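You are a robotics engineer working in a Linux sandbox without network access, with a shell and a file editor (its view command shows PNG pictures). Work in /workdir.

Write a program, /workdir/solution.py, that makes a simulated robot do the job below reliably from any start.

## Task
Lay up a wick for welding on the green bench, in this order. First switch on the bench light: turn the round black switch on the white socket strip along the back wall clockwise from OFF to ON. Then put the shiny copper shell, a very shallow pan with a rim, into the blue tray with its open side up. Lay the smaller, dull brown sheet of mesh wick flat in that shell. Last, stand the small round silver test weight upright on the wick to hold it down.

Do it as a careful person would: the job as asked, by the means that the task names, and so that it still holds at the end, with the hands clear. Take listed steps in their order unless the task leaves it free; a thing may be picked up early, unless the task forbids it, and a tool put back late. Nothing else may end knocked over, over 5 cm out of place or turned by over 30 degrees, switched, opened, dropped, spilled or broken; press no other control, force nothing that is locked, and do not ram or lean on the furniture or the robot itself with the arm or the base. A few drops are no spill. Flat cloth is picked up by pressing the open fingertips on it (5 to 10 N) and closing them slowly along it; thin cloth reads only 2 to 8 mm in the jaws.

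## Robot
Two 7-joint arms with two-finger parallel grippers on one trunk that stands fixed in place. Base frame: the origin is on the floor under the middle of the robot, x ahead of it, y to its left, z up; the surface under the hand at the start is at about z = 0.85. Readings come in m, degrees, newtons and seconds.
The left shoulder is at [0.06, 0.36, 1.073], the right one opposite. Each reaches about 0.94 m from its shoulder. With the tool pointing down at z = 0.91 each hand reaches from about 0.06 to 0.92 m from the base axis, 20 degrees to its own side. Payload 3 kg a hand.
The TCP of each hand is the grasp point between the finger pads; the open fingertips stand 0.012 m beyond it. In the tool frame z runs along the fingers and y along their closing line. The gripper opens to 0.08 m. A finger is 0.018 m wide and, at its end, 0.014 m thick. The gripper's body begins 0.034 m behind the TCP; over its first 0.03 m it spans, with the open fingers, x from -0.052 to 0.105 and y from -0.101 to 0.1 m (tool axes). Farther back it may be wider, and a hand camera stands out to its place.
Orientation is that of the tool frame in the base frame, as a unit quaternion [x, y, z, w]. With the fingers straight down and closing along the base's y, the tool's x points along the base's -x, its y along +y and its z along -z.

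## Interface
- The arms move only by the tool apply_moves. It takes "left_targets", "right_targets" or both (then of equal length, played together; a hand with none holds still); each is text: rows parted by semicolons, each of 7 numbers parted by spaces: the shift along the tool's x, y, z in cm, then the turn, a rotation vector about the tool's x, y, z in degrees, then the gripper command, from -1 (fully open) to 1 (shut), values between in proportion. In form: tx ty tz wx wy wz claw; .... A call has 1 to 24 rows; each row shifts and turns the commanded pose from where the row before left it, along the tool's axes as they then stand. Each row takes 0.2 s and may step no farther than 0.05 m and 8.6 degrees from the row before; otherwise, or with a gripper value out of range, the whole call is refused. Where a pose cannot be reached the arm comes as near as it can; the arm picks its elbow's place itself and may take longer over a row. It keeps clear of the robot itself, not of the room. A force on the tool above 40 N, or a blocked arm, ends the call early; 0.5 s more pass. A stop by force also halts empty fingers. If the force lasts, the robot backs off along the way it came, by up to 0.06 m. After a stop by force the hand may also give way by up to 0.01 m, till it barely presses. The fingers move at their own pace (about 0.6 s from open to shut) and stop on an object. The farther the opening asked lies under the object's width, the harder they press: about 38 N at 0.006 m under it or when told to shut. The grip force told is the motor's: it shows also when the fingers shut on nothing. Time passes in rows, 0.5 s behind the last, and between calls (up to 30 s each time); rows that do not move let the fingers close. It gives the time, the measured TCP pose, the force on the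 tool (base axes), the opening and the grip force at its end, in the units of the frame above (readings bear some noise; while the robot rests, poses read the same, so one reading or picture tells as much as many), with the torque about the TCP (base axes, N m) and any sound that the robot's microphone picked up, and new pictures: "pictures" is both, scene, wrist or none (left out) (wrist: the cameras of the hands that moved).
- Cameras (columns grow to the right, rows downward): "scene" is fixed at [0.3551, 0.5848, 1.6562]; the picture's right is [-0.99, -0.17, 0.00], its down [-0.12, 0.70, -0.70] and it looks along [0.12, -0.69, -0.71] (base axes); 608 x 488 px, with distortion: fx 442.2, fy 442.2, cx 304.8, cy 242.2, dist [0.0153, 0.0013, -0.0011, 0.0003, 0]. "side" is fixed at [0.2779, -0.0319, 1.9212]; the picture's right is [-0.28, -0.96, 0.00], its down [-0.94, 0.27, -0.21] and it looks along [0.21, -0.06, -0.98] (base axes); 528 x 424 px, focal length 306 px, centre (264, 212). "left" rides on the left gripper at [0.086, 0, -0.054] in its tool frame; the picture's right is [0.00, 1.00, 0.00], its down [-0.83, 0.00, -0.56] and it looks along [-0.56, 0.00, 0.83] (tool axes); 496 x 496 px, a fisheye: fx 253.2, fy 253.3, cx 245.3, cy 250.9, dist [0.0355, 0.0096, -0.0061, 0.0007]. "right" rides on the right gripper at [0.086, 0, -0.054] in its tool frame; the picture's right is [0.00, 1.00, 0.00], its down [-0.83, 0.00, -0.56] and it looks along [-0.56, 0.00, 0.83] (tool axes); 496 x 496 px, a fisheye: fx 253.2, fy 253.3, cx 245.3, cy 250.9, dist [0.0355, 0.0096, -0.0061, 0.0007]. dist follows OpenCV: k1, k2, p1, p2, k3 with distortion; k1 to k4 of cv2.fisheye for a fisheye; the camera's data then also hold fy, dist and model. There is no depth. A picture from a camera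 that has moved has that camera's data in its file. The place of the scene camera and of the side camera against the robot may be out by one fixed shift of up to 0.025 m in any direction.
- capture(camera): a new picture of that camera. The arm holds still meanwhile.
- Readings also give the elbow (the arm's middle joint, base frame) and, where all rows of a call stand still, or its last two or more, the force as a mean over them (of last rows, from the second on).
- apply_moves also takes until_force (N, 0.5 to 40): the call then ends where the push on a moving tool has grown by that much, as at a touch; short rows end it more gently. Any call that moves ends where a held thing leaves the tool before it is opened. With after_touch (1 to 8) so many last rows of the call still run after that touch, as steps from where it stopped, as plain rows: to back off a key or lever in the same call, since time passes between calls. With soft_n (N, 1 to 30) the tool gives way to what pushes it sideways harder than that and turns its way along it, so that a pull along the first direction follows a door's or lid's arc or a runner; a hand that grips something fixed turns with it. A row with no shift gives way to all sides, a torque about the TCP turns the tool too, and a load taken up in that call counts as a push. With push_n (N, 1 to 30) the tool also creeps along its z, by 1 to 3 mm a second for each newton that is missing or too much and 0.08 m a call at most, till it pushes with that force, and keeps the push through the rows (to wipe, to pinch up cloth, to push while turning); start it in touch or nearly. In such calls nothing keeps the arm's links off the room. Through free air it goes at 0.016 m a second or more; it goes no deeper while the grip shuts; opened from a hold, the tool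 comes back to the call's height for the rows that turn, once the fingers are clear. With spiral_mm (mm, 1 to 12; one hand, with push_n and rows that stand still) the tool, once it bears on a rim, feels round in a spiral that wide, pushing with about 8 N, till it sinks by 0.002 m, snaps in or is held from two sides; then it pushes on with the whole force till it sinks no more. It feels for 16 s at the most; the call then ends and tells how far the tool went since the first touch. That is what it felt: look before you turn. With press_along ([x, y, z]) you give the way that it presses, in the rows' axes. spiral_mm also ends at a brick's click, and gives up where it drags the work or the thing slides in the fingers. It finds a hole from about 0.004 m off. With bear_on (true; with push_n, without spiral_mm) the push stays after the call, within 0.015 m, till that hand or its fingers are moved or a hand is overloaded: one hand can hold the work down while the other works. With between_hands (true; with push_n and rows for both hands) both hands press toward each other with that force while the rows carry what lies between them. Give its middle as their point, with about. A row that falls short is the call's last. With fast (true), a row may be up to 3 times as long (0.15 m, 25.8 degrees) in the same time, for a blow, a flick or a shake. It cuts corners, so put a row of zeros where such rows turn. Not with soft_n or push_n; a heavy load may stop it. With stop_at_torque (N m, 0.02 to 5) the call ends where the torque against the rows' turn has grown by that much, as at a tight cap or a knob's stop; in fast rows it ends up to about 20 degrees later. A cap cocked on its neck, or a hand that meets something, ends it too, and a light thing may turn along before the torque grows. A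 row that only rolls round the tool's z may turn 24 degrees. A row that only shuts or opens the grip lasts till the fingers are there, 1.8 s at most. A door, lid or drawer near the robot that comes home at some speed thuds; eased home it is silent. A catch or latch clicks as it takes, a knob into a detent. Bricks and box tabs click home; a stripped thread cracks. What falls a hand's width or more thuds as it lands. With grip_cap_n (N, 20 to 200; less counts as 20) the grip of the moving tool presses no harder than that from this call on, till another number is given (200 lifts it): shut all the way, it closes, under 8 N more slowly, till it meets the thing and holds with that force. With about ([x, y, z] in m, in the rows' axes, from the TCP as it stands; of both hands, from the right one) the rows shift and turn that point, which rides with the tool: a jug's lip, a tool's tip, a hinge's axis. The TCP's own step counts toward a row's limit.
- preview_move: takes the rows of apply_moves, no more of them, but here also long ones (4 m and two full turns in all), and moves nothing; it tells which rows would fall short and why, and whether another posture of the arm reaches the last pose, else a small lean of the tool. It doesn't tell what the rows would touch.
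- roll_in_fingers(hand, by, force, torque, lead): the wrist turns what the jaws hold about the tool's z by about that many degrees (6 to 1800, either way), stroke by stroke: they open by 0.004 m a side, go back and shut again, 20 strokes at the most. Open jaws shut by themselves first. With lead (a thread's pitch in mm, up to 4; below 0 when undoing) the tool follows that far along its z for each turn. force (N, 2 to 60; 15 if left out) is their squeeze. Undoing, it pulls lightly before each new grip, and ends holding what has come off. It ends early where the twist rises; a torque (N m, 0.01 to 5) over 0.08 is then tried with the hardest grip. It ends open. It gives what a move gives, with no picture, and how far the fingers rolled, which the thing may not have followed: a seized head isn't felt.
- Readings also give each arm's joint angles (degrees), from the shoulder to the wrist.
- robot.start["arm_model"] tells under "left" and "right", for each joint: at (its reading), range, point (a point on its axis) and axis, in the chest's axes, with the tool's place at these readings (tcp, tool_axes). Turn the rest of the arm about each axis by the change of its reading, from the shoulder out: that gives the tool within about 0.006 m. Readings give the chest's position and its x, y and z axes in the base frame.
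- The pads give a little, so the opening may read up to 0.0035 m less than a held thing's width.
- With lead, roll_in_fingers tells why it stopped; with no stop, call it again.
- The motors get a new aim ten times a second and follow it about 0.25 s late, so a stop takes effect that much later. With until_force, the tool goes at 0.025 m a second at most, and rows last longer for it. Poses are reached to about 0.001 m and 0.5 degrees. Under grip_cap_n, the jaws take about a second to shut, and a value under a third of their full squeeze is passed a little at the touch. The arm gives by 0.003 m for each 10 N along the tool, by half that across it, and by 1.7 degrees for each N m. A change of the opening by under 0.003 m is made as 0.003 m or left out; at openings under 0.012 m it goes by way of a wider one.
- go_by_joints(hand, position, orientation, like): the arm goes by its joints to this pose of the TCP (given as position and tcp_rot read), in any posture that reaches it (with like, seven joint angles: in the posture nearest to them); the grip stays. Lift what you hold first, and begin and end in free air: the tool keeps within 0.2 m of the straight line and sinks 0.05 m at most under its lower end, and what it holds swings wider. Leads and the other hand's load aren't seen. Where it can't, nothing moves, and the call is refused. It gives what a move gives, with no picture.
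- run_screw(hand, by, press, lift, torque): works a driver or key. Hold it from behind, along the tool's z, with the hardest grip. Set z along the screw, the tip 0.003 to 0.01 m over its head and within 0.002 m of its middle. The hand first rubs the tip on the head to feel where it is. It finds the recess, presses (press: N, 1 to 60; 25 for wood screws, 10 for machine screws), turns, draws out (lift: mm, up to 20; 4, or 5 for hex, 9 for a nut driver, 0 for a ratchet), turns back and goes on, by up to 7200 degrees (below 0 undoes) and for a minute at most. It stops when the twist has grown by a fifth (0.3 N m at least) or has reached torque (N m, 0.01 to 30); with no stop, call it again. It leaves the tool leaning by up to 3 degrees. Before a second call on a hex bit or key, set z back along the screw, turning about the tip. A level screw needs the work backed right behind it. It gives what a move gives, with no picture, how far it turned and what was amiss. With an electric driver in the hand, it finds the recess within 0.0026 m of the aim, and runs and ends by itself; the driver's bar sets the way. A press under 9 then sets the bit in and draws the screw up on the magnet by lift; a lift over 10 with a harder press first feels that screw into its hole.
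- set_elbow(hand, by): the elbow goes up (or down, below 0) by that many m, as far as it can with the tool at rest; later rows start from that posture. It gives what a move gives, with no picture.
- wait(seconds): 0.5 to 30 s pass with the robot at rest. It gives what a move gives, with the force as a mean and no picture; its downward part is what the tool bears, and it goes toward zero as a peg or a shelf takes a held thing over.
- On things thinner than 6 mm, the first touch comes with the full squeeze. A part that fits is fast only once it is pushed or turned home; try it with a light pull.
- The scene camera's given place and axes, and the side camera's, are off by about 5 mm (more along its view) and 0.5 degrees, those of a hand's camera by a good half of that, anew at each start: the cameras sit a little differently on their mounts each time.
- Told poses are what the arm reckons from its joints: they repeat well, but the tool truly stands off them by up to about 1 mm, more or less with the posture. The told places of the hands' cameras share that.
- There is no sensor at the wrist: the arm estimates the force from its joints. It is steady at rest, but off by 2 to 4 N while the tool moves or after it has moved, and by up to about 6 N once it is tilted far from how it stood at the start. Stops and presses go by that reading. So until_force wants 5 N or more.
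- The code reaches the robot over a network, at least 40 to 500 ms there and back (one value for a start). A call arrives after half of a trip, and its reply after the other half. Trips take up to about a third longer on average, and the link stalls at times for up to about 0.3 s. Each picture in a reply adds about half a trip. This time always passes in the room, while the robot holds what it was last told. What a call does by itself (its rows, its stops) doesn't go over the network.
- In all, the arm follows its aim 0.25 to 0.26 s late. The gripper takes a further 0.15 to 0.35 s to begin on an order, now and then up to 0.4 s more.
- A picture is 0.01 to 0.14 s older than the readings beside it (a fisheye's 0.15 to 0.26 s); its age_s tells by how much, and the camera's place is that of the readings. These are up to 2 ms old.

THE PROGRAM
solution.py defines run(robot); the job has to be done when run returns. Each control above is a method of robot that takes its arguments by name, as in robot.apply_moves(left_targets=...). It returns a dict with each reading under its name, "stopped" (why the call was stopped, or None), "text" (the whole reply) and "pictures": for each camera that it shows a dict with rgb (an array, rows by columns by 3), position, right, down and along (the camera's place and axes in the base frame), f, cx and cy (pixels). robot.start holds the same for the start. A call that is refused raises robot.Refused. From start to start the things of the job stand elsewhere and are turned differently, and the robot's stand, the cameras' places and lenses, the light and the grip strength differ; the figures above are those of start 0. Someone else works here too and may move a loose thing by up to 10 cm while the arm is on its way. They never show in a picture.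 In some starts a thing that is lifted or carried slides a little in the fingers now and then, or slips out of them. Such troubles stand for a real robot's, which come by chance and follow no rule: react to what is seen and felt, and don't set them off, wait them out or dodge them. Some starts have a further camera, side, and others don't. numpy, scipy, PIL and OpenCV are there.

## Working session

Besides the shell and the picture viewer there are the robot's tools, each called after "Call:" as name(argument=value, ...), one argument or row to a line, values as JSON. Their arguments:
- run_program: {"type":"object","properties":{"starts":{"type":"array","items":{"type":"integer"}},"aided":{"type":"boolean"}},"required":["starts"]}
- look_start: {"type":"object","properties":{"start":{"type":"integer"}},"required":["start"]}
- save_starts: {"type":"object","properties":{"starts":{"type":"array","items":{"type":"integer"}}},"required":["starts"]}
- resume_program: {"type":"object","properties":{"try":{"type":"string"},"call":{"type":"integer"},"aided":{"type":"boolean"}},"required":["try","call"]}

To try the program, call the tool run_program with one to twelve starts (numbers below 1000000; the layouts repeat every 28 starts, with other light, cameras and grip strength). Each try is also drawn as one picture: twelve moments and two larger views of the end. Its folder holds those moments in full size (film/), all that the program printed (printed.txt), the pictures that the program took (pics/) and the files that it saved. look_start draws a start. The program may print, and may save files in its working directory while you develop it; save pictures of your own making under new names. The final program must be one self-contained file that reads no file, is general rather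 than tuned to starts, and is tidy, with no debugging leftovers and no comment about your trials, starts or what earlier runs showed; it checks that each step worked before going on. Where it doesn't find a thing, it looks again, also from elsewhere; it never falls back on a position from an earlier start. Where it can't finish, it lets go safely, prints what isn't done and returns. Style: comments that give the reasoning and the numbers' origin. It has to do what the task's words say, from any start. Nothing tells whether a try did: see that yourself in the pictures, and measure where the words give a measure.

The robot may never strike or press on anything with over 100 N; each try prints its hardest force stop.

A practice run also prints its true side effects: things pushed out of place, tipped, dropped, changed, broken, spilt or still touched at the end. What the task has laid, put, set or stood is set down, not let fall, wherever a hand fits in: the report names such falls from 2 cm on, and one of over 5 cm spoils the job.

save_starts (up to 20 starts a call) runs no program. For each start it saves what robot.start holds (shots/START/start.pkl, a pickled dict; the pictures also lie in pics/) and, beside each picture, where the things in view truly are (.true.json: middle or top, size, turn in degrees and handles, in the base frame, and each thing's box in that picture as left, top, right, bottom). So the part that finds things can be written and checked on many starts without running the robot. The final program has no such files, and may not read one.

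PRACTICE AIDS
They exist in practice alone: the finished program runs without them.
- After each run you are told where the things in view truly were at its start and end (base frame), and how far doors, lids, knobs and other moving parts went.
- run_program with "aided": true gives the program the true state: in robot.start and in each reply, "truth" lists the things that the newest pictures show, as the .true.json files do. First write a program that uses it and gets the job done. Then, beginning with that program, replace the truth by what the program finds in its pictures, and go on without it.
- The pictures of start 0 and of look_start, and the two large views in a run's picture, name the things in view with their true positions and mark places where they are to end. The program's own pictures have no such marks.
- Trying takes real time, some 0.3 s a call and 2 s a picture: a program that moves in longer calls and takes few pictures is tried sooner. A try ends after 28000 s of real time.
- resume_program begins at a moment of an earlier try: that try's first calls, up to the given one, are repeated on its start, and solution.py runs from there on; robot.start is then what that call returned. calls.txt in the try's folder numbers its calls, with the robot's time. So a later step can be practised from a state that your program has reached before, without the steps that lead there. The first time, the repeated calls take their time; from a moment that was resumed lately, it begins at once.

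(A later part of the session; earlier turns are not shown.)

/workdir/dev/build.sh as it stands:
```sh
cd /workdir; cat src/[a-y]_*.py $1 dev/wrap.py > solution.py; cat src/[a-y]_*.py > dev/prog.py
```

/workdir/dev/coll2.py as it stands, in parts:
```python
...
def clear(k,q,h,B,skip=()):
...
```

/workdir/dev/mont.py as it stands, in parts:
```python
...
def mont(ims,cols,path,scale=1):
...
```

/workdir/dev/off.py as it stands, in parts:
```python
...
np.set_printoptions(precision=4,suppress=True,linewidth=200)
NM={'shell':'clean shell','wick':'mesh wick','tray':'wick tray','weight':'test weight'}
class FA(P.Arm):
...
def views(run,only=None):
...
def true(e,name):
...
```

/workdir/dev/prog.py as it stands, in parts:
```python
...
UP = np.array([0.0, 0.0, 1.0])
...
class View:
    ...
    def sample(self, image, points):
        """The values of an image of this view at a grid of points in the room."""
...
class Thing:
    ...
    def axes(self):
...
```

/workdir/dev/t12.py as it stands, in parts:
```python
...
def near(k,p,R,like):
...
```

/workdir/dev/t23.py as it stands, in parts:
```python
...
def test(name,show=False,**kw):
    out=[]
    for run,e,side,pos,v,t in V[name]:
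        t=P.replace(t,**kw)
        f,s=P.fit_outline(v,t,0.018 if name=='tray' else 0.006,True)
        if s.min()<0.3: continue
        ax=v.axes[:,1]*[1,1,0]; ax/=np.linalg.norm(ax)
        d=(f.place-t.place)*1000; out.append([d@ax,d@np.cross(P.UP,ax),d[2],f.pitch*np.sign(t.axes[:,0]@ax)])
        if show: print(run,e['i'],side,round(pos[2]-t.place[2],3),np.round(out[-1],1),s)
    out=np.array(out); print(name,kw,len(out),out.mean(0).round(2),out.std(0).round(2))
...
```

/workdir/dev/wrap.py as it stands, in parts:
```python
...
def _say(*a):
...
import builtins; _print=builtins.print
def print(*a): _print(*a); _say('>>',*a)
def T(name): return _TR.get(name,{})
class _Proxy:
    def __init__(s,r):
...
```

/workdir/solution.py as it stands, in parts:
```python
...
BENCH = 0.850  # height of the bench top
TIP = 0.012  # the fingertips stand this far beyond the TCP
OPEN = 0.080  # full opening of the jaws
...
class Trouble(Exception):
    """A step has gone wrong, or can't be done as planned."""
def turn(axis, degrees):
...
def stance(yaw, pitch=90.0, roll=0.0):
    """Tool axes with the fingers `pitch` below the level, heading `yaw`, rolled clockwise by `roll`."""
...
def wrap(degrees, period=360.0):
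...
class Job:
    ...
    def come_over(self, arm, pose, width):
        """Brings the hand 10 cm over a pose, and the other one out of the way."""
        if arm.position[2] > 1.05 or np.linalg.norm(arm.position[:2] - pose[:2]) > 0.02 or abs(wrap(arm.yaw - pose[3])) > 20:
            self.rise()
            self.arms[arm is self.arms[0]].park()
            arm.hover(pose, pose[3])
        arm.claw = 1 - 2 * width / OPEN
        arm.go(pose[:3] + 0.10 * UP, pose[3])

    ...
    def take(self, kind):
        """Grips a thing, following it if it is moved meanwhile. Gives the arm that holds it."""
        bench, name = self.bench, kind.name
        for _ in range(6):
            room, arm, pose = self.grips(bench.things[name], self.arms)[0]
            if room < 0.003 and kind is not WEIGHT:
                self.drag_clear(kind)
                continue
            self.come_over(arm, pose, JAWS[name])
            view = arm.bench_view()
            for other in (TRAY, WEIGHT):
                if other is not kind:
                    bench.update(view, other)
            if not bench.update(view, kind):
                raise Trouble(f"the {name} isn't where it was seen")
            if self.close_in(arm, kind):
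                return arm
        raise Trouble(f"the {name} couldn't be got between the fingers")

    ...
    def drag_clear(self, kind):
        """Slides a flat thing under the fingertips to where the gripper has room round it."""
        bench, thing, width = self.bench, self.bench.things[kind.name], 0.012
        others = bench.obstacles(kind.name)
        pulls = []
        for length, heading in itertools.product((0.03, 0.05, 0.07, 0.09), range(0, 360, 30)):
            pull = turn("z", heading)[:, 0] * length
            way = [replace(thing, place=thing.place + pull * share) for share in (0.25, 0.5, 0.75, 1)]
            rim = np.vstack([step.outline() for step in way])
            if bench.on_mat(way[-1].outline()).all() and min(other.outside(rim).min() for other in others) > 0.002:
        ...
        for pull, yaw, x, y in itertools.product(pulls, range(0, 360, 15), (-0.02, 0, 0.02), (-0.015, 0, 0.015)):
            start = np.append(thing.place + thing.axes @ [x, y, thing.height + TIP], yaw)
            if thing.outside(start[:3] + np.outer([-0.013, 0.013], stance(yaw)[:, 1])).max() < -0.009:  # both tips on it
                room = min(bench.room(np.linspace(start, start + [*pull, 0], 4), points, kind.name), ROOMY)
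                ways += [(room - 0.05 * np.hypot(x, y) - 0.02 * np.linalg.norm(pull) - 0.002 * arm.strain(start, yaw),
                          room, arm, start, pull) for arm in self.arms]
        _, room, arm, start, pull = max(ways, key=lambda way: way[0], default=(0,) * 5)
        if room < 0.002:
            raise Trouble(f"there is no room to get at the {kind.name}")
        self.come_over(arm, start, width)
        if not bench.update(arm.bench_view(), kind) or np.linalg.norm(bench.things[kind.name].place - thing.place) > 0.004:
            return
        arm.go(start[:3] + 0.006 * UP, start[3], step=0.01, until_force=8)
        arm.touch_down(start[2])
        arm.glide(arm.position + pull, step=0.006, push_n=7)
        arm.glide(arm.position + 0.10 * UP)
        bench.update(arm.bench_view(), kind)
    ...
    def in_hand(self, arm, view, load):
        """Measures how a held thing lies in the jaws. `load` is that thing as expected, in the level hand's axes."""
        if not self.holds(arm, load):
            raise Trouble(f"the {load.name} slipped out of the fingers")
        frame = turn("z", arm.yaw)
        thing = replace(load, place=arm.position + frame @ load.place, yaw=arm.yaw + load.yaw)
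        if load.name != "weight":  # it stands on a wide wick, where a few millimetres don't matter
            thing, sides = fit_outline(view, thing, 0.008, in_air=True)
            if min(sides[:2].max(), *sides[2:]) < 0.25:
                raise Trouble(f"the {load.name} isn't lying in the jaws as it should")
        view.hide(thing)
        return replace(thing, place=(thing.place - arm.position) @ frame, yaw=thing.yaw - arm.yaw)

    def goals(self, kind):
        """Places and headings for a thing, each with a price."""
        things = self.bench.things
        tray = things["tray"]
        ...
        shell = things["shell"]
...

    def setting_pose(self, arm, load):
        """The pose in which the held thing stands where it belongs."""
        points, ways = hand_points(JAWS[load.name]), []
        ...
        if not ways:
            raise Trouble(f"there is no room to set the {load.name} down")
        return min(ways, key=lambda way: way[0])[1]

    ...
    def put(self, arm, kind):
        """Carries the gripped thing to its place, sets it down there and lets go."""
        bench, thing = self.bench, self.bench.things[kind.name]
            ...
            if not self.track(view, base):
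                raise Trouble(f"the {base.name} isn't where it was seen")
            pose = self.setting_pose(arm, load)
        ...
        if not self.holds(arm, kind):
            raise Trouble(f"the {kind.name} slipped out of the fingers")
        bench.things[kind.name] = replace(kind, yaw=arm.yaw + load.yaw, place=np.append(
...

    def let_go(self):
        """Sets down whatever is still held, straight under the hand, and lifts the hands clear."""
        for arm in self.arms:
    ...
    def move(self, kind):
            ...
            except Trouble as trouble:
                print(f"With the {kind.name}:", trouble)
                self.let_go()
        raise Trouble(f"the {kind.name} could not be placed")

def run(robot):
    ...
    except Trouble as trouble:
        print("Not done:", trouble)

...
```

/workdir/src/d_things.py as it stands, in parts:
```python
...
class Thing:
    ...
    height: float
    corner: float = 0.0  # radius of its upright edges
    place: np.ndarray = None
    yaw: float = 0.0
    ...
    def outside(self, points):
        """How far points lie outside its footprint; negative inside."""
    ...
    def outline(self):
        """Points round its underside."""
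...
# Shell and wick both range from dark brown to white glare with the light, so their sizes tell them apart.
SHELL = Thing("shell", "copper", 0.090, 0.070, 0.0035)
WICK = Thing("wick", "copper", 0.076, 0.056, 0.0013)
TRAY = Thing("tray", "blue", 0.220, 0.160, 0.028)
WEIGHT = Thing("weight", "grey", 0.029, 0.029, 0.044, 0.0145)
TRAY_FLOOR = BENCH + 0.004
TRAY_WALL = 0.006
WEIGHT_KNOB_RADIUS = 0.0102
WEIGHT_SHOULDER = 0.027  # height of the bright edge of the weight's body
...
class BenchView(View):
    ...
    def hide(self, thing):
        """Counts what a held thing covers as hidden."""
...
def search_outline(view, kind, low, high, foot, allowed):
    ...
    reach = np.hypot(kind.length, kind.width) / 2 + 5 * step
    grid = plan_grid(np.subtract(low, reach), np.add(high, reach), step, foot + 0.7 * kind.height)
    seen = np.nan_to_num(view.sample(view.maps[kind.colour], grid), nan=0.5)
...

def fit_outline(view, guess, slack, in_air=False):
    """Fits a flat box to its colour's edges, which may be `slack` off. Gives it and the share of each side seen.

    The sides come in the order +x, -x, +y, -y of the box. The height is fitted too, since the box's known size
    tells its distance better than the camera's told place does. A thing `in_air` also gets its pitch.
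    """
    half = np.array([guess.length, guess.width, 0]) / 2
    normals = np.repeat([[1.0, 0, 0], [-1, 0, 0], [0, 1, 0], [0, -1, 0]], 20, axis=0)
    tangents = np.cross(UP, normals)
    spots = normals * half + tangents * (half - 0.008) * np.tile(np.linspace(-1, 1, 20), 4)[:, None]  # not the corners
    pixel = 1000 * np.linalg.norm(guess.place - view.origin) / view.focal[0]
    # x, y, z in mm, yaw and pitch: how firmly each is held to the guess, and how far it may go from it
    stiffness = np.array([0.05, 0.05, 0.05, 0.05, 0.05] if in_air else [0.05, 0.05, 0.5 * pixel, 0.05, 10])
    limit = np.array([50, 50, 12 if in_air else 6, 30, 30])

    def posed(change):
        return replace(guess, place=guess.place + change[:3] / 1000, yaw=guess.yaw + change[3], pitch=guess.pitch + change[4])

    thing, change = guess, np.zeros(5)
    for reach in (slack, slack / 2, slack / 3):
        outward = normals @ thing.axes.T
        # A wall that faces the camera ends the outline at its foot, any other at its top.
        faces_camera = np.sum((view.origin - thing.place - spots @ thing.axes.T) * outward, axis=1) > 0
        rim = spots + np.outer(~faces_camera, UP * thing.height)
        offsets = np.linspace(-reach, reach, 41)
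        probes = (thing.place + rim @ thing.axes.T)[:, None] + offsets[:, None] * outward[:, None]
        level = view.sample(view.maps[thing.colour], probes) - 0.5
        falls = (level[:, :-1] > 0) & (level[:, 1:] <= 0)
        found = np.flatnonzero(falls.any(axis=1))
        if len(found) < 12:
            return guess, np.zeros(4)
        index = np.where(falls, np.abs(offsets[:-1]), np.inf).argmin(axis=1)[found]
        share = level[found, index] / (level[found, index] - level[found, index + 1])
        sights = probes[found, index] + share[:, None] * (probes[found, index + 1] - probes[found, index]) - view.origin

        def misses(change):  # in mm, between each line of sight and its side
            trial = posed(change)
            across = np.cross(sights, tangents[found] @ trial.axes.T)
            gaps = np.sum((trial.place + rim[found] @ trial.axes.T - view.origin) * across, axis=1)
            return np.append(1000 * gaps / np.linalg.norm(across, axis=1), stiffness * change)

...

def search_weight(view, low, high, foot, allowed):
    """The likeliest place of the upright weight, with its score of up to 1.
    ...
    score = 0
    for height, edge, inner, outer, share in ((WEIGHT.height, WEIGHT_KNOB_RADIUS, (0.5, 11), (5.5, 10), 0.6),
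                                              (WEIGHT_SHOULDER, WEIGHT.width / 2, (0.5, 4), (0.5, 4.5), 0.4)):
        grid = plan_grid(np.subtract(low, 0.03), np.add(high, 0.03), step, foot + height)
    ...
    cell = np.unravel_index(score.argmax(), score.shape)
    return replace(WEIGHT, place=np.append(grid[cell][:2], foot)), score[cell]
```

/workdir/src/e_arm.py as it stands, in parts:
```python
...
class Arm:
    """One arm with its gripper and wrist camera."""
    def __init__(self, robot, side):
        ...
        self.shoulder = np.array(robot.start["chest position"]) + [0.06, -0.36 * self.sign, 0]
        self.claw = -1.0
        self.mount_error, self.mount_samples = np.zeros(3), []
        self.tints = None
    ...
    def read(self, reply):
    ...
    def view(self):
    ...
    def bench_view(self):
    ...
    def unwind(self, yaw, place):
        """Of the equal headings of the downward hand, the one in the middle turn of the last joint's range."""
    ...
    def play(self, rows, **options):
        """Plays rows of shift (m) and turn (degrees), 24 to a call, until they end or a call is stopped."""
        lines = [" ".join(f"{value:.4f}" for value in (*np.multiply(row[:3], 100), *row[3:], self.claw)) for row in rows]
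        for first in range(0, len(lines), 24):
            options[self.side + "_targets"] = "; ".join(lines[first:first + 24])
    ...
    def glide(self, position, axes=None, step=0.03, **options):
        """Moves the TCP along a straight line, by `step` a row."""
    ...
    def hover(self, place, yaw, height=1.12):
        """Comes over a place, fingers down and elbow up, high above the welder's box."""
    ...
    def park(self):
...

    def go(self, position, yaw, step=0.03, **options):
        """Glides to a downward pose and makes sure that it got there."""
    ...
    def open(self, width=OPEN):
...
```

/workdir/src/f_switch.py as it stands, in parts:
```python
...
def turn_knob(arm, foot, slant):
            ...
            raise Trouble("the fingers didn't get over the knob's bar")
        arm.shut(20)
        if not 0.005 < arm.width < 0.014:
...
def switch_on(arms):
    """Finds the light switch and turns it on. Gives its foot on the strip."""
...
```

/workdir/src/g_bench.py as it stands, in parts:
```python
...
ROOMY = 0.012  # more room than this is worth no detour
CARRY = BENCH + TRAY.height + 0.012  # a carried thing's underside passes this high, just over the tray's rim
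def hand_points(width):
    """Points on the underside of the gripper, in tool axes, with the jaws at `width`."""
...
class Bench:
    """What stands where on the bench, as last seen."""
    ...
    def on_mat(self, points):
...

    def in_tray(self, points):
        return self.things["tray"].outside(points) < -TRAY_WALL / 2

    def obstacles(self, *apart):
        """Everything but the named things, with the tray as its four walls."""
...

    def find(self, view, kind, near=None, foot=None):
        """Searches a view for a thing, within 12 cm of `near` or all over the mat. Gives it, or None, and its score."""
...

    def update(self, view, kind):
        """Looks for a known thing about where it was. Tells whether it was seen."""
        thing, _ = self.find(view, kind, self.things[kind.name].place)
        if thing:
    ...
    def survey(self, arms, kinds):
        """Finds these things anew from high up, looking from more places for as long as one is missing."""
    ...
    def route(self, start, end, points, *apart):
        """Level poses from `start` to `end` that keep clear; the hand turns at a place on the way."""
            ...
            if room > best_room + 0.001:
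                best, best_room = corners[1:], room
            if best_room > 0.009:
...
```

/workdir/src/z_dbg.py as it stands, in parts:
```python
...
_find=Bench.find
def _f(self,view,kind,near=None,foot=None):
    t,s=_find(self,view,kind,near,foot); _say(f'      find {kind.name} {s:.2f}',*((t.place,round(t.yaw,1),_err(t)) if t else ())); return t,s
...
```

View /workdir/dev/m.png

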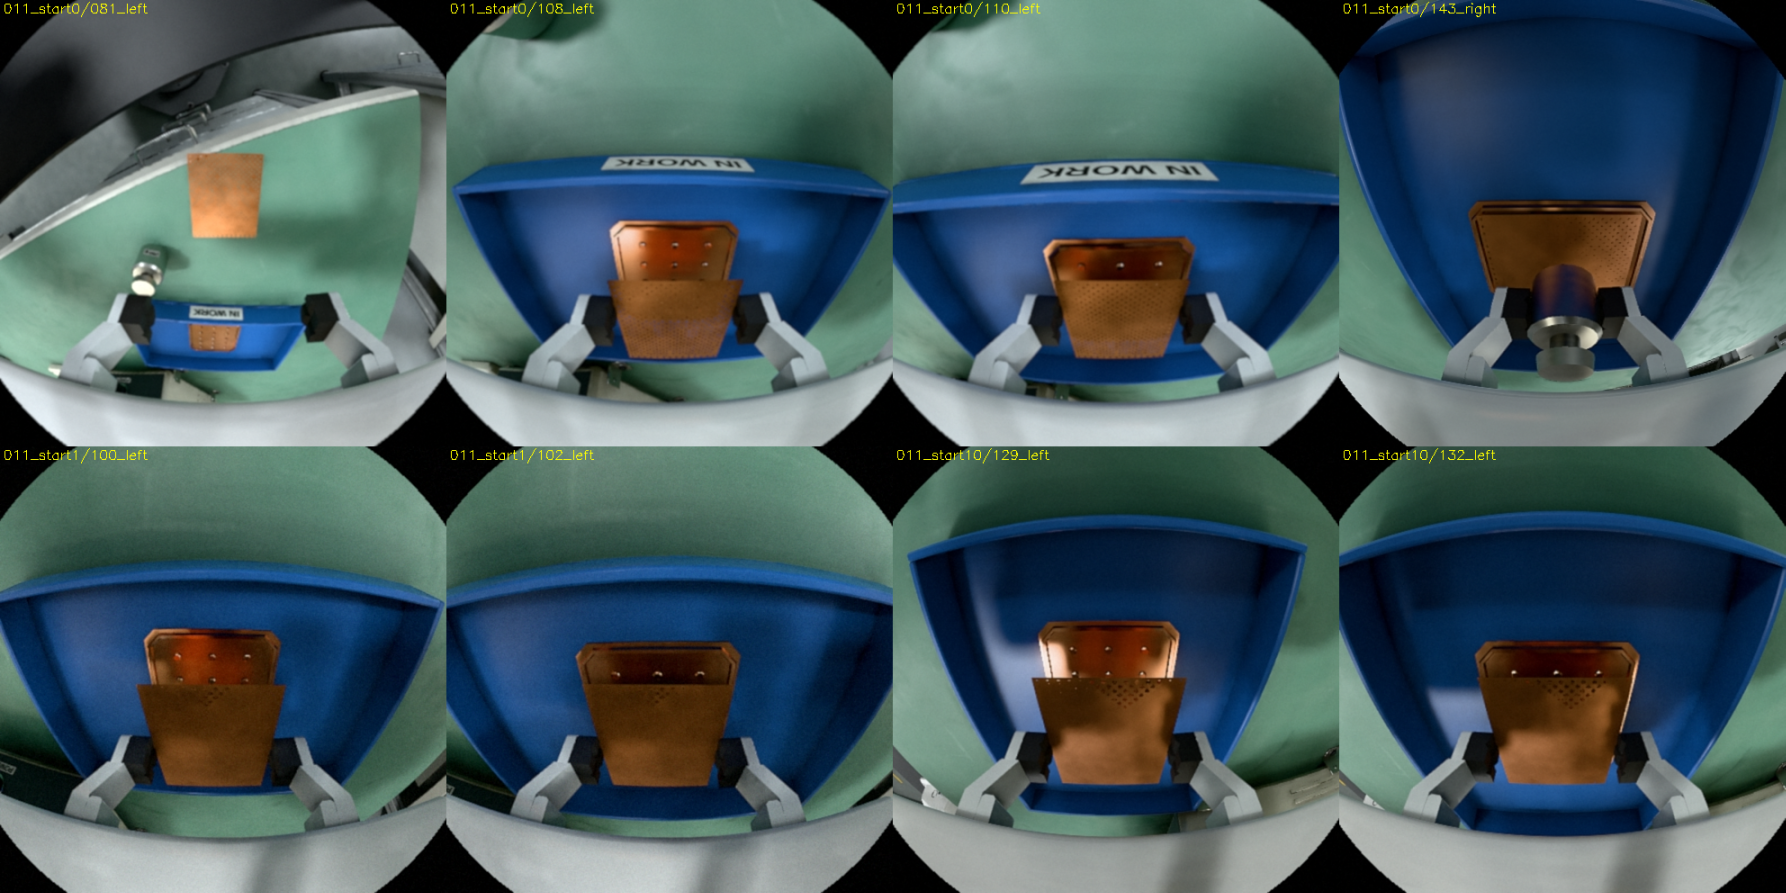

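```bash
cd /workdir/dev; cat > t24.py <<'E'
from off import *
import glob
ims=[]
for run in sorted(glob.glob(sys.argv[1])):
  n=0; last=None
  for e,a,v in views(run):
    if 'mesh wick' not in e['known']: continue
    w=true(e,'wick'); s=true(e,'shell')
    if not(0.856<w.place[2]<0.859 and np.linalg.norm(w.place[:2]-s.place[:2])<0.03) or a.position[2]>1.0 or a.width<0.05: continue
    if last is not None and np.linalg.norm(last-v.origin)<0.02: continue
    last=v.origin
    if n>=4: break
    n+=1
    x,y=np.meshgrid(np.arange(-0.06,0.06,0.00027),np.arange(-0.05,0.05,0.00027))
    g=w.place+np.stack([x,-y,0*x+0.001],-1)@s.axes.T
    im=np.uint8(np.nan_to_num(v.sample(v.rgb,g))); cv2.putText(im,f"{run[-8:]} {e['i']} {((w.place-s.place)@s.axes*1000).round(1)}",(3,14),0,0.45,(255,255,0),1); ims.append(im)
mont(ims,4,'/workdir/dev/m.png',1)
E
python3 t24.py '/workdir/runs/011_*'
```

```text
(no output)
```

View /workdir/dev/m.png

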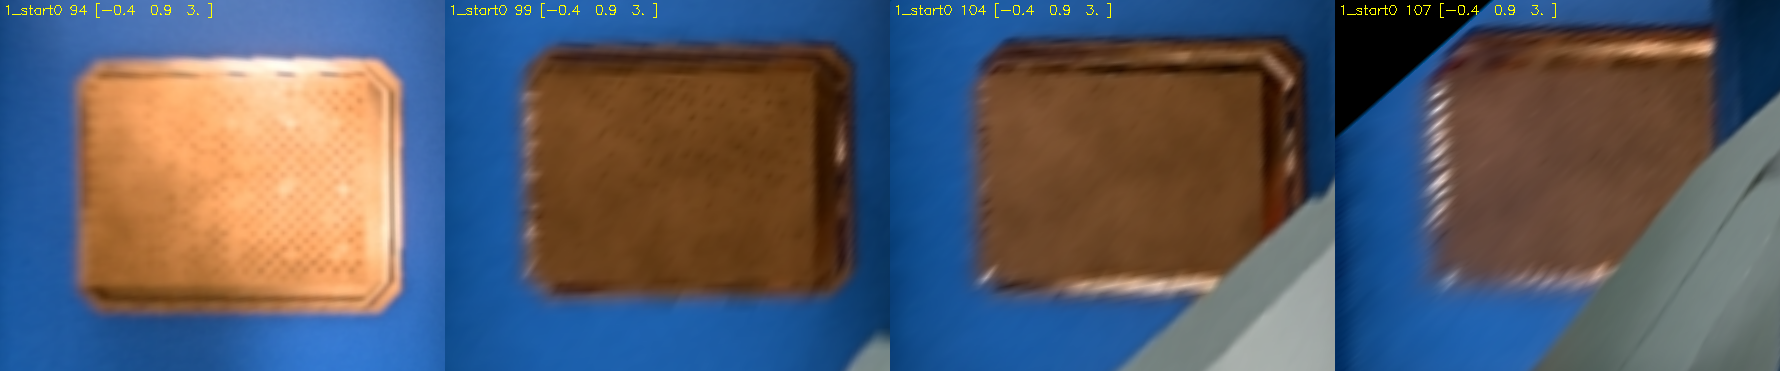

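```bash
cd /workdir; python3 - <<'E'
p='src/d_things.py'; s=open(p).read()
a=s.index('def fit_outline'); b=s.index('def search_weight')
s=s[:a]+'''def fit_outline(view, guess, slack, in_air=False):
    """Fits a flat box to its colour's edges, which may be `slack` off. Gives it and the share of each side seen.

    The sides come in the order +x, -x, +y, -y of the box. A thing `in_air` gets its height and pitch too.
    """
    half = np.array([guess.length, guess.width, 0]) / 2
    normals = np.repeat([[1.0, 0, 0], [-1, 0, 0], [0, 1, 0], [0, -1, 0]], 20, axis=0)
    tangents = np.cross(UP, normals)
    spots = normals * half + tangents * (half - 0.008) * np.tile(np.linspace(-1, 1, 20), 4)[:, None]  # not the corners
    pixel = 1000 * np.linalg.norm(guess.place - view.origin) / view.focal[0]  # its size there, in mm
    # How firmly x, y, z (mm), yaw and pitch are held to the guess. Even on the ground the height may give a
    # little, since from close by the box's size tells its distance better than the camera's told place does.
    stiffness = np.array([0.05, 0.05, 0.1, 0.05, 0.1] if in_air else [0.05, 0.05, 3 * pixel, 0.05, 20])

    def posed(change):
        return replace(guess, place=guess.place + change[:3] / 1000, yaw=guess.yaw + change[3], pitch=guess.pitch + change[4])

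    thing, change = guess, np.zeros(5)
    for reach in (slack, slack / 2, slack / 3):
        outward = normals @ thing.axes.T
        # A wall that faces the camera ends the outline at its foot, any other at its top.
        faces_camera = np.sum((view.origin - thing.place - spots @ thing.axes.T) * outward, axis=1) > 0
        rim = spots + np.outer(~faces_camera, UP * thing.brim)
        offsets = np.linspace(-reach, reach, 41)
        probes = (thing.place + rim @ thing.axes.T)[:, None] + offsets[:, None] * outward[:, None]
        level = view.sample(view.maps[thing.colour], probes) - 0.5
        falls = (level[:, :-1] > 0) & (level[:, 1:] <= 0)
        found = np.flatnonzero(falls.any(axis=1))
        if len(found) < 12:
            return guess, np.zeros(4)
        index = np.where(falls, np.abs(offsets[:-1]), np.inf).argmin(axis=1)[found]
        share = level[found, index] / (level[found, index] - level[found, index + 1])
        sights = probes[found, index] + share[:, None] * (probes[found, index + 1] - probes[found, index]) - view.origin

        def misses(change):  # between each line of sight and its side; the colours bleed out by half a pixel
            trial = posed(change)
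            across = np.cross(sights, tangents[found] @ trial.axes.T)
            gaps = np.sum((trial.place + rim[found] @ trial.axes.T - view.origin) * across, axis=1)
            return 1000 * gaps / np.linalg.norm(across, axis=1) + pixel / 2

        change = least_squares(lambda c: np.append(np.arcsinh(2 * misses(c) / pixel) * pixel / 2, stiffness * c), change).x
        thing = posed(change)
    agree = found[np.abs(misses(change)) < 0.5 + 1.2 * pixel]
    if not in_air:
        _say(f"          dz {change[2]:.1f} px {pixel:.2f}")
        thing = posed(change * [1, 1, 0, 1, 0])
    return thing, np.bincount(agree // 20, minlength=4) / 20


'''+s[b:]
s=s.replace('''    corner: float = 0.0  # radius of its upright edges
''','''    brim: float = 0.0  # height of the edge that makes its outline
    corner: float = 0.0  # radius of its upright edges
''')
s=s.replace('0.090, 0.070, 0.0035)','0.090, 0.070, 0.0035, brim=0.0012)').replace('0.076, 0.056, 0.0013)','0.076, 0.056, 0.0013, brim=0.0013)').replace('0.160, 0.028)','0.160, 0.028, brim=0.026)').replace('0.044, 0.0145)','0.044, corner=0.0145)')
s=s.replace("foot + 0.7 * kind.height","foot + 0.7 * kind.brim")
open(p,'w').write(s)
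E
sh dev/build.sh src/z_dbg.py; cd dev; sed -i 's/^test(.wick.,True)/test("wick")/; s/^for h in(.0035.*/for h in(.002,.0012,.0006): test("shell",brim=h)/; /^test(.shell.,True/d; s/^for h in(.028.*/for h in(.028,.026,.025): test("tray",brim=h)/' t23.py; python3 t23.py; sed 's/0.006,True)/0.006)/' t23.py > t23b.py; python3 t23b.py
```

```text
wick {} 17 [-1.03 -0.22 -0.17  0.82] [0.63 0.46 0.85 0.45]
shell {'brim': 0.002} 52 [-0.71 -0.31 -0.53  0.84] [1.21 0.56 1.   1.02]
shell {'brim': 0.0012} 52 [-0.94 -0.33  0.3   0.63] [1.13 0.55 0.99 1.  ]
shell {'brim': 0.0006} 52 [-1.11 -0.34  0.91  0.48] [1.07 0.55 0.99 1.  ]
tray {'brim': 0.028} 35 [-0.34  0.01 -2.99 -0.18] [0.51 0.53 0.52 0.18]
tray {'brim': 0.026} 35 [-0.42 -0.01 -0.98 -0.19] [0.45 0.49 0.52 0.15]
tray {'brim': 0.025} 35 [-0.46 -0.02  0.02 -0.19] [0.44 0.47 0.52 0.15]
wick {} 17 [-1.01 -0.24  0.    0.  ] [0.78 0.48 0.   0.  ]
shell {'brim': 0.002} 49 [-0.87 -0.37  0.    0.  ] [0.86 0.45 0.   0.  ]
shell {'brim': 0.0012} 49 [-0.96 -0.33  0.    0.  ] [0.77 0.54 0.   0.  ]
shell {'brim': 0.0006} 48 [-0.99 -0.35  0.    0.  ] [0.75 0.53 0.   0.  ]
tray {'brim': 0.028} 5 [-0.2 -0.   0.   0. ] [0.48 0.69 0.   0.  ]
tray {'brim': 0.026} 35 [-0.44 -0.24  0.    0.  ] [0.44 0.51 0.   0.  ]
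tray {'brim': 0.025} 34 [-0.42 -0.23  0.    0.  ] [0.45 0.47 0.   0.  ]
```

```bash
cd /workdir; python3 - <<'E'
p='src/d_things.py'; s=open(p).read()
s=s.replace('brim=0.0012','brim=0.0013').replace('brim=0.026','brim=0.025')
open(p,'w').write(s)

p='src/e_arm.py'; s=open(p).read()
s=s.replace('''        self.claw = -1.0
        self.mount''','''        self.opening, self.holding = OPEN, None  # the opening asked for, and the thing meant to be in the jaws
        self.mount''')
s=s.replace('''        lines = [" ".join(f"{value:.4f}" for value in (*np.multiply(row[:3], 100), *row[3:], self.claw)) for row in rows]
''','''        claw = 1 - 2 * self.opening / OPEN
        lines = [" ".join(f"{value:.4f}" for value in (*np.multiply(row[:3], 100), *row[3:], claw)) for row in rows]
''')
a=s.index('    def go(self'); 
s=s[:a]+'''    def go(self, pose, step=0.03, **options):
        """Glides to a downward pose (x, y, z, yaw) and makes sure that it got there."""
        if np.linalg.norm(self.position - pose[:3]) < 0.0007 and abs(wrap(self.yaw - pose[3])) < 0.6:
            return
        for _ in range(2):
            reply = self.glide(pose[:3], stance(pose[3]), step, **options)
            if self.holding and not self.holds():
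                raise Trouble(f"the {self.holding.name} slipped out of the fingers")
            if not reply["stopped"] and np.linalg.norm(self.position - pose[:3]) < 0.003:
                return
        raise Trouble(f"the {self.side} hand didn't get where it was sent: {reply['stopped']}")

    def at_height(self, height):
        """The pose straight above or below the hand."""
        return np.array([*self.position[:2], height, self.yaw])

    def touch_down(self, height):
        """Lowers the TCP gently till something bears it, at about `height`. Gives how much higher that was."""
        target, axes = np.append(self.position[:2], height - 0.004), stance(self.yaw)
        for _ in range(2):  # a stop that comes early may be the force estimate's noise
            if not self.glide(target, axes, step=0.0007, until_force=5)["stopped"] or self.position[2] < height + 0.0015:
                break
        return self.position[2] - height

    def open(self, width=OPEN):
        self.opening, self.holding = min(width, OPEN), None
        self.play([[0] * 6])

    def shut(self, width, force):
        """Squeezes something of that width. On nothing, the jaws end plainly narrower."""
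        self.opening = max(width - 0.012, 0)
        self.play([[0] * 6], grip_cap_n=force)

    def holds(self):
        return -0.004 < self.width - self.holding.width < 0.002  # the pads give by up to 3.5 mm

'''+'\n'
open(p,'w').write(s)

p='src/f_switch.py'; s=open(p).read()
s=s.replace("arm.shut(20)","arm.shut(0.009, 20)")
open(p,'w').write(s)

p='src/g_bench.py'; s=open(p).read()
a=s.index('    def find('); b=s.index('    def update(')
s=s[:a]+'''    def ground(self, thing):
        """The height of what a thing would lie on at its place."""
        tray, shell = self.things.get("tray"), self.things.get("shell")
        if tray is None or thing.name == "tray" or tray.outside(thing.place) > 0:
            return BENCH
        if shell is None or thing.name == "shell" or shell.outside(thing.place) > 0:
            return TRAY_FLOOR
        return TRAY_FLOOR + SHELL.height + WICK.height * (thing.name == "weight")

    def find(self, view, kind, near=None, foot=BENCH):
        """Searches a view for a thing, within 12 cm of `near` or all over the mat. Gives it, or None, and its score."""
        low, high = (self.low, self.high) if near is None else (near[:2] - 0.12, near[:2] + 0.12)
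        search = search_weight if kind is WEIGHT else search_outline
        thing, score = search(view, kind, low, high, foot, self.on_mat)
        if self.ground(thing) != foot:
            thing, score = search(view, kind, thing.place[:2] - 0.02, thing.place[:2] + 0.02, self.ground(thing), self.on_mat)
        if kind is WEIGHT:  # with its knob hidden, its shoulder could pass for that
            shown = not np.isnan(view.sample(view.maps["grey"], thing.outline()[None] + [0, 0, 0.06])).all()
            return (thing if score > 0.5 and shown else None), score
        thing, sides = fit_outline(view, thing, 0.018 if kind is TRAY else 0.006)
        # A wick's outline fits two sides of the shell, so a true find needs a third.
        return (thing if score > 0.68 and np.sort(sides)[1] > 0.3 else None), score

'''+s[b:]
s=s.replace("    def in_tray(self, points):\n        return self.things[\"tray\"].outside(points) < -TRAY_WALL / 2\n\n","")
s=s.replace('''thing, _ = self.find(view, kind, self.things[kind.name].place)''','''place = self.things[kind.name].place
        thing, _ = self.find(view, kind, place, place[2])''')
open(p,'w').write(s)
p='src/d_things.py'; s=open(p).read()
s=s.replace("def search_weight(view, low,","def search_weight(view, kind, low,").replace("return replace(WEIGHT, place","return replace(kind, place")
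s=s.replace("((WEIGHT.height, WEIGHT_KNOB_RADIUS","((kind.height, WEIGHT_KNOB_RADIUS").replace("(WEIGHT_SHOULDER, WEIGHT.width / 2","(WEIGHT_SHOULDER, kind.width / 2")
open(p,'w').write(s)
E
cat > src/h_job.py <<'E'
# ---------------------------------------------------------------------------------------------- the job

JAWS = {"shell": OPEN, "wick": 0.070, "weight": 0.056}  # the opening that each thing is approached with
SQUEEZE = {"shell": 20, "wick": 20, "weight": 40}  # N; the thin parts get the lightest grip there is
GRIP_HEIGHT = {"shell": TIP, "wick": TIP, "weight": 0.020}  # the TCP above the thing's underside
KINDS = {kind.name: kind for kind in (TRAY, SHELL, WICK, WEIGHT)}


def raised(pose, by):
    return pose + [0, 0, by, 0]


class Job:
    def __init__(self, arms, bench):
        self.arms, self.bench = arms, bench
        self.failed = []  # arm and heading of grips that went wrong, so that another is tried next

    # -- taking

    def best_grip(self, thing):
        """The best way to grip a thing, as the room round the gripper, the arm and the pose."""
        if thing.name == "weight":
            yaws, shifts = range(0, 360, 15), [0]
        else:  # across the short side; off the middle if something is in the way
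            yaws, shifts = (thing.yaw, thing.yaw + 180), (0, -0.01, 0.01, -0.02, 0.02)
        points, tray, ways = hand_points(JAWS[thing.name]), self.bench.things["tray"], []
        for yaw, shift in itertools.product(yaws, shifts):
            pose = np.append(thing.place + shift * thing.axes[:, 0] + GRIP_HEIGHT[thing.name] * UP, yaw)
            room = min(self.bench.room(pose, points, thing.name), ROOMY)
            for arm in self.arms:
                strain = arm.strain(pose, yaw) + 20 * max(arm.reach(tray.place) - 0.72, 0)
                strain += sum(arm is other and abs(wrap(yaw - tried)) < 30 for other, tried in self.failed)
                ways.append((0.002 * strain + 0.15 * abs(shift) - room, room, arm, pose))
        price, *way = min(ways, key=lambda way: way[0])
        return way if price < np.inf else (-np.inf, None, None)

    def rise(self):
        for arm in self.arms:
            if arm.position[2] < 1.09:
                arm.glide([*arm.position[:2], 1.10])

    def come_over(self, arm, pose, width):
        """Brings the hand 10 cm over a pose, and the other one out of the way."""
        if arm.position[2] > 1.05 or np.linalg.norm(arm.position[:2] - pose[:2]) > 0.02 or abs(wrap(arm.yaw - pose[3])) > 20:
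            self.rise()
            self.arms[arm is self.arms[0]].park()
            arm.hover(pose, pose[3])
        arm.opening = width
        arm.go(raised(pose, 0.10))

    def take(self, kind):
        """Grips a thing, following it if it is moved meanwhile. Gives the arm that holds it."""
        for _ in range(6):
            thing = self.bench.things[kind.name]
            room, arm, pose = self.best_grip(thing)
            if room < 0.003 and kind is not WEIGHT:
                self.drag_clear(thing)
            elif room < 0:
                raise Trouble(f"there is no room to get at the {kind.name}")
            elif self.close_in(arm, thing, pose):
                arm.shut(kind.width, SQUEEZE[kind.name])
                arm.holding = kind
                if arm.holds():
                    return arm
                self.failed.append((arm, arm.yaw))
                raise Trouble(f"the jaws closed to {arm.width * 1000:.0f} mm, not on the {kind.name}")
        raise Trouble(f"the {kind.name} couldn't be got between the fingers")

    def close_in(self, arm, thing, pose):
        """Comes down round a thing in stages, looking at each. False if the grip has to be planned anew."""
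        bench, kind = self.bench, KINDS[thing.name]
        self.come_over(arm, pose, JAWS[kind.name])
        for height, allowance in ((0.04, 0.015), (0.008, 0.005), (0, 0.005), (None, 0.003)):
            if height == 0.008 and kind is WEIGHT:
                continue
            view = arm.bench_view()
            if height == 0.04:  # from up here, the neighbours are in view too
                for other in {TRAY, WEIGHT} - {kind}:
                    bench.update(view, other)
            seen = bench.update(view, kind)
            before, thing = thing, bench.things[kind.name]
            turned = wrap(thing.yaw - before.yaw, 180)
            pose = np.append(thing.place + turn("z", turned) @ (pose[:3] - before.place), pose[3] + turned)
            if (not seen or np.linalg.norm(thing.place - before.place) > allowance or abs(turned) > 6
                    or bench.room(pose, hand_points(JAWS[kind.name]), kind.name) < 0):
                arm.go(arm.at_height(pose[2] + 0.10))
                if seen or bench.update(arm.bench_view(), kind):
                    return False
                raise Trouble(f"the {kind.name} isn't where it was seen")
            if height is None:
                return True
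            arm.go(raised(pose, arm.position[2] - pose[2]))
            if height == 0.04:
                arm.go(raised(pose, height))
            elif height or kind is WEIGHT:
                arm.go(raised(pose, height), step=0.01, until_force=8)
            elif abs(arm.touch_down(pose[2])) > 0.0025:  # thin things are gripped with the tips on the ground
                raise Trouble(f"the fingertips didn't reach the ground beside the {kind.name}")

    def drag_clear(self, thing):
        """Slides a flat thing under the fingertips to where the gripper has room round it."""
        bench, kind, width = self.bench, KINDS[thing.name], 0.012
        others = bench.obstacles(kind.name)
        pulls = []
        for length, heading in itertools.product((0.03, 0.05, 0.07, 0.09), range(0, 360, 30)):
            pull = turn("z", heading)[:, 0] * length
            way = [replace(thing, place=thing.place + pull * share) for share in (0.25, 0.5, 0.75, 1)]
            rim = np.vstack([step.outline() for step in way])
            if bench.on_mat(way[-1].outline()).all() and min(other.outside(rim).min() for other in others) > 0.002:
                if self.best_grip(way[-1])[0] >= ROOMY:
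                    pulls.append(pull)
            if len(pulls) >= 3:
                break
        points, ways = hand_points(width), []
        for pull, yaw, x, y in itertools.product(pulls, range(0, 360, 15), (-0.02, 0, 0.02), (-0.015, 0, 0.015)):
            start = np.append(thing.place + thing.axes @ [x, y, thing.height + TIP], yaw)
            if thing.outside(start[:3] + np.outer([-0.013, 0.013], stance(yaw)[:, 1])).max() < -0.009:  # both tips on it
                room = min(bench.room(np.linspace(start, start + [*pull, 0], 4), points, kind.name), ROOMY)
                ways += [(room - 0.05 * np.hypot(x, y) - 0.02 * np.linalg.norm(pull) - 0.002 * arm.strain(start, yaw),
                          room, arm, start, pull) for arm in self.arms]
        _, room, arm, start, pull = max(ways, key=lambda way: way[0], default=(0,) * 5)
        if room < 0.002:
            raise Trouble(f"there is no room to get at the {kind.name}")
        self.come_over(arm, start, width)
        if not bench.update(arm.bench_view(), kind) or np.linalg.norm(bench.things[kind.name].place - thing.place) > 0.004:
            return
        arm.go(raised(start, 0.006), step=0.01, until_force=8)
        arm.touch_down(start[2])
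        arm.glide(arm.position + pull, step=0.006, push_n=7)
        arm.glide(arm.position + 0.10 * UP)
        bench.update(arm.bench_view(), kind)

    # -- carrying and setting down

    def in_hand(self, arm, view, load, fully=True):
        """Measures how a held thing lies in the jaws. `load` is that thing as expected, in the level hand's axes."""
        if not arm.holds():
            raise Trouble(f"the {load.name} slipped out of the fingers")
        frame = turn("z", arm.yaw)
        thing = replace(load, place=arm.position + frame @ load.place, yaw=arm.yaw + load.yaw)
        if load.name != "weight":  # it stands on a wide wick, where a few millimetres don't matter
            thing, sides = fit_outline(view, thing, 0.008, in_air=fully)
            if min(sides[:2].max(), *sides[2:]) < 0.25:
                raise Trouble(f"the {load.name} isn't lying in the jaws as it should")
        view.hide(thing)
        return replace(thing, place=(thing.place - arm.position) @ frame, yaw=thing.yaw - arm.yaw)

    def goals(self, kind):
        """Places and headings for a thing, each with a price."""
        things = self.bench.things
        tray = things["tray"]
        if kind is SHELL:  # square to the tray, near its middle
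            return [(tray.place + tray.axes @ [x, y, TRAY_FLOOR - BENCH], tray.yaw + yaw, 0.05 * np.hypot(x, y))
                    for x in (0, -0.02, 0.02, -0.04, 0.04) for y in (0, -0.012, 0.012) for yaw in range(0, 360, 90)]
        shell = things["shell"]
        height = shell.height + WICK.height * (kind is WEIGHT)
        return [(shell.place + height * UP, shell.yaw + yaw, 0) for yaw in range(0, 360, 180 if kind is WICK else 15)]

    def setting_pose(self, arm, load):
        """The pose in which the held thing stands where it belongs."""
        points, ways = hand_points(JAWS[load.name]), []
        for place, heading, price in self.goals(KINDS[load.name]):
            yaw = heading - load.yaw
            position = place - turn("z", yaw) @ load.place
            pose = np.append(position, arm.unwind(yaw, position))
            room = self.bench.room(pose, np.vstack([points, load.outline() @ stance(0)]), "shell", "wick", load.name)
            # The hand comes to this place twice more, so it is worth some way to keep far from the welder.
            welder = min(min(part.outside(position) for part in self.bench.welder[:2]), 0.15)
            price += 0.002 * arm.strain(position, yaw) + 0.00003 * abs(pose[3] - arm.yaw) - 0.1 * welder
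            if room > 0.002 and price < np.inf:
                ways.append((price - min(room, ROOMY), pose))
        if not ways:
            raise Trouble(f"there is no room to set the {load.name} down")
        return min(ways, key=lambda way: way[0])[1]

    def stand_back(self, arm, pose, points, *apart):
        """The pose up to 6 cm behind this one from which the camera looks straight down past the fingers."""
        for back in (0.06, 0.045, 0.03, 0.015, 0):
            behind = pose - np.append(back * stance(pose[3])[:, 0], 0)
            if self.bench.room(np.linspace(pose, behind, 4), points, *apart) > 0.008 and arm.strain(behind, pose[3]) < np.inf:
                break
        return behind

    def carry(self, arm, load, pose, stop_short):
        """Carries the held thing level, round whatever is in the way, till it is over `pose` or just short of it."""
        start = arm.at_height(CARRY - load.place[2])
        end = raised(pose, start[2] - pose[2])
        points = np.vstack([hand_points(arm.width), load.outline() @ stance(0)])
        if stop_short:
            end = self.stand_back(arm, end, points, load.name)
        for corner in self.bench.route(start, end, points, load.name):
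            arm.go(corner, step=0.02)

    def put(self, arm, kind):
        """Carries the gripped thing to its place, sets it down there and lets go."""
        bench, thing = self.bench, self.bench.things[kind.name]
        along = ((thing.place - arm.position) @ turn("z", arm.yaw))[0]  # the jaws have centred and squared it
        load = replace(kind, place=np.array([along * (kind is not WEIGHT), 0, -GRIP_HEIGHT[kind.name]]))
        arm.go(arm.at_height(CARRY - load.place[2]), step=0.01)
        load = self.in_hand(arm, arm.bench_view(), load)
        base = TRAY if kind is SHELL else SHELL
        for _ in range(4):
            self.carry(arm, load, self.setting_pose(arm, load), stop_short=True)
            view, before = arm.bench_view(), bench.things[base.name]
            load = self.in_hand(arm, view, load)
            if base is TRAY:
                bench.update(view, TRAY)
                if not self.still_there(view, TRAY):
                    raise Trouble("the tray isn't where it was seen")
            elif not bench.update(view, base):
                raise Trouble(f"the {base.name} isn't where it was seen")
            if np.linalg.norm(bench.things[base.name].place - before.place) > 0.015:
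                continue
            pose = self.setting_pose(arm, load)
            self.carry(arm, load, pose, stop_short=False)
            arm.go(raised(pose, 0.012), step=0.01, until_force=8)
            view = arm.bench_view()
            slid = self.in_hand(arm, view, load, fully=False).place - load.place
            print("slid", (slid * 1000).round(1))
            if np.linalg.norm(slid) < 0.0015 and self.still_there(view, base):
                break
        else:
            raise Trouble(f"the {kind.name} couldn't be brought over its place")
        arm.go(raised(pose, 0.004), step=0.005, until_force=8)
        early = arm.touch_down(pose[2])
        print("touch", kind.name, round(early * 1000, 1), (load.place * 1000).round(1), round(load.yaw, 1), round(load.pitch, 1))
        if not arm.holds():
            raise Trouble(f"the {kind.name} slipped out of the fingers")
        bench.things[kind.name] = replace(kind, yaw=arm.yaw + load.yaw, place=np.append(
            (arm.position + turn("z", arm.yaw) @ load.place)[:2], pose[2] + load.place[2]))
        arm.open(kind.width + 0.010)
        arm.glide(arm.position + 0.02 * UP, step=0.005)
        arm.opening = OPEN
        arm.go(arm.at_height(BENCH + 0.085))

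    def still_there(self, view, kind):
        """Whether what the hand leaves in view of the tray or the shell lies where it was."""
        known = self.bench.things[kind.name]
        thing, sides = fit_outline(view, known, 0.012 if kind is TRAY else 0.006)
        return np.sort(sides)[2] > 0.1 and np.linalg.norm(thing.place - known.place) < (0.01 if kind is TRAY else 0.003)

    def let_go(self):
        """Sets down whatever is still held, straight under the hand, and lifts the hands clear."""
        for arm in self.arms:
            if arm.holding and arm.holds():
                arm.touch_down(BENCH + TIP)
            if arm.holding:
                arm.open(arm.width + 0.02)
        self.rise()
        for arm in self.arms:
            arm.open()

    def move(self, kind):
        self.failed = []
        for attempt in range(2):
            try:
                if attempt:
                    self.bench.survey(self.arms, [TRAY, kind])
                arm = self.take(kind)
                self.put(arm, kind)
                arm.go(self.stand_back(arm, arm.at_height(arm.position[2]), hand_points(OPEN)))
                view = arm.bench_view()
                self.bench.update(view, TRAY)
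                self.bench.update(view, SHELL)
                if kind is WEIGHT:
                    self.bench.update(view, WEIGHT)
                return
            except Trouble as trouble:
                print(f"With the {kind.name}:", trouble)
                self.let_go()
        raise Trouble(f"the {kind.name} could not be placed")


def run(robot):
    arms = [Arm(robot, "left"), Arm(robot, "right")]
    try:
        bench = Bench(switch_on(arms))
        bench.survey(arms, KINDS.values())
        job = Job(arms, bench)
        for kind in (SHELL, WICK, WEIGHT):
            job.move(kind)
        job.rise()
    except Trouble as trouble:
        print("Not done:", trouble)

E
python3 - <<'E'
p='/workdir/src/g_bench.py'; s=open(p).read()
s=s.replace("best, best_room = corners[1:], room","best, best_room = corners, room")
open(p,'w').write(s)
p='/workdir/src/z_dbg.py'; s=open(p).read()
s=s.replace("near=None,foot=None","near=None,foot=BENCH")
open(p,'w').write(s)
p='/workdir/dev/wrap.py'; s=open(p).read()
s=s.replace("def print(*a): _print(*a); _say('>>',*a)","def print(*a):\n    if a[0] not in ('slid','touch'): _print(*a)\n    _say('>>',*a)")
open(p,'w').write(s)
E
sh dev/build.sh src/z_dbg.py; python3 -m pyflakes solution.py 2>&1 | head
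```

```text
python3.13: No module named pyflakes
```

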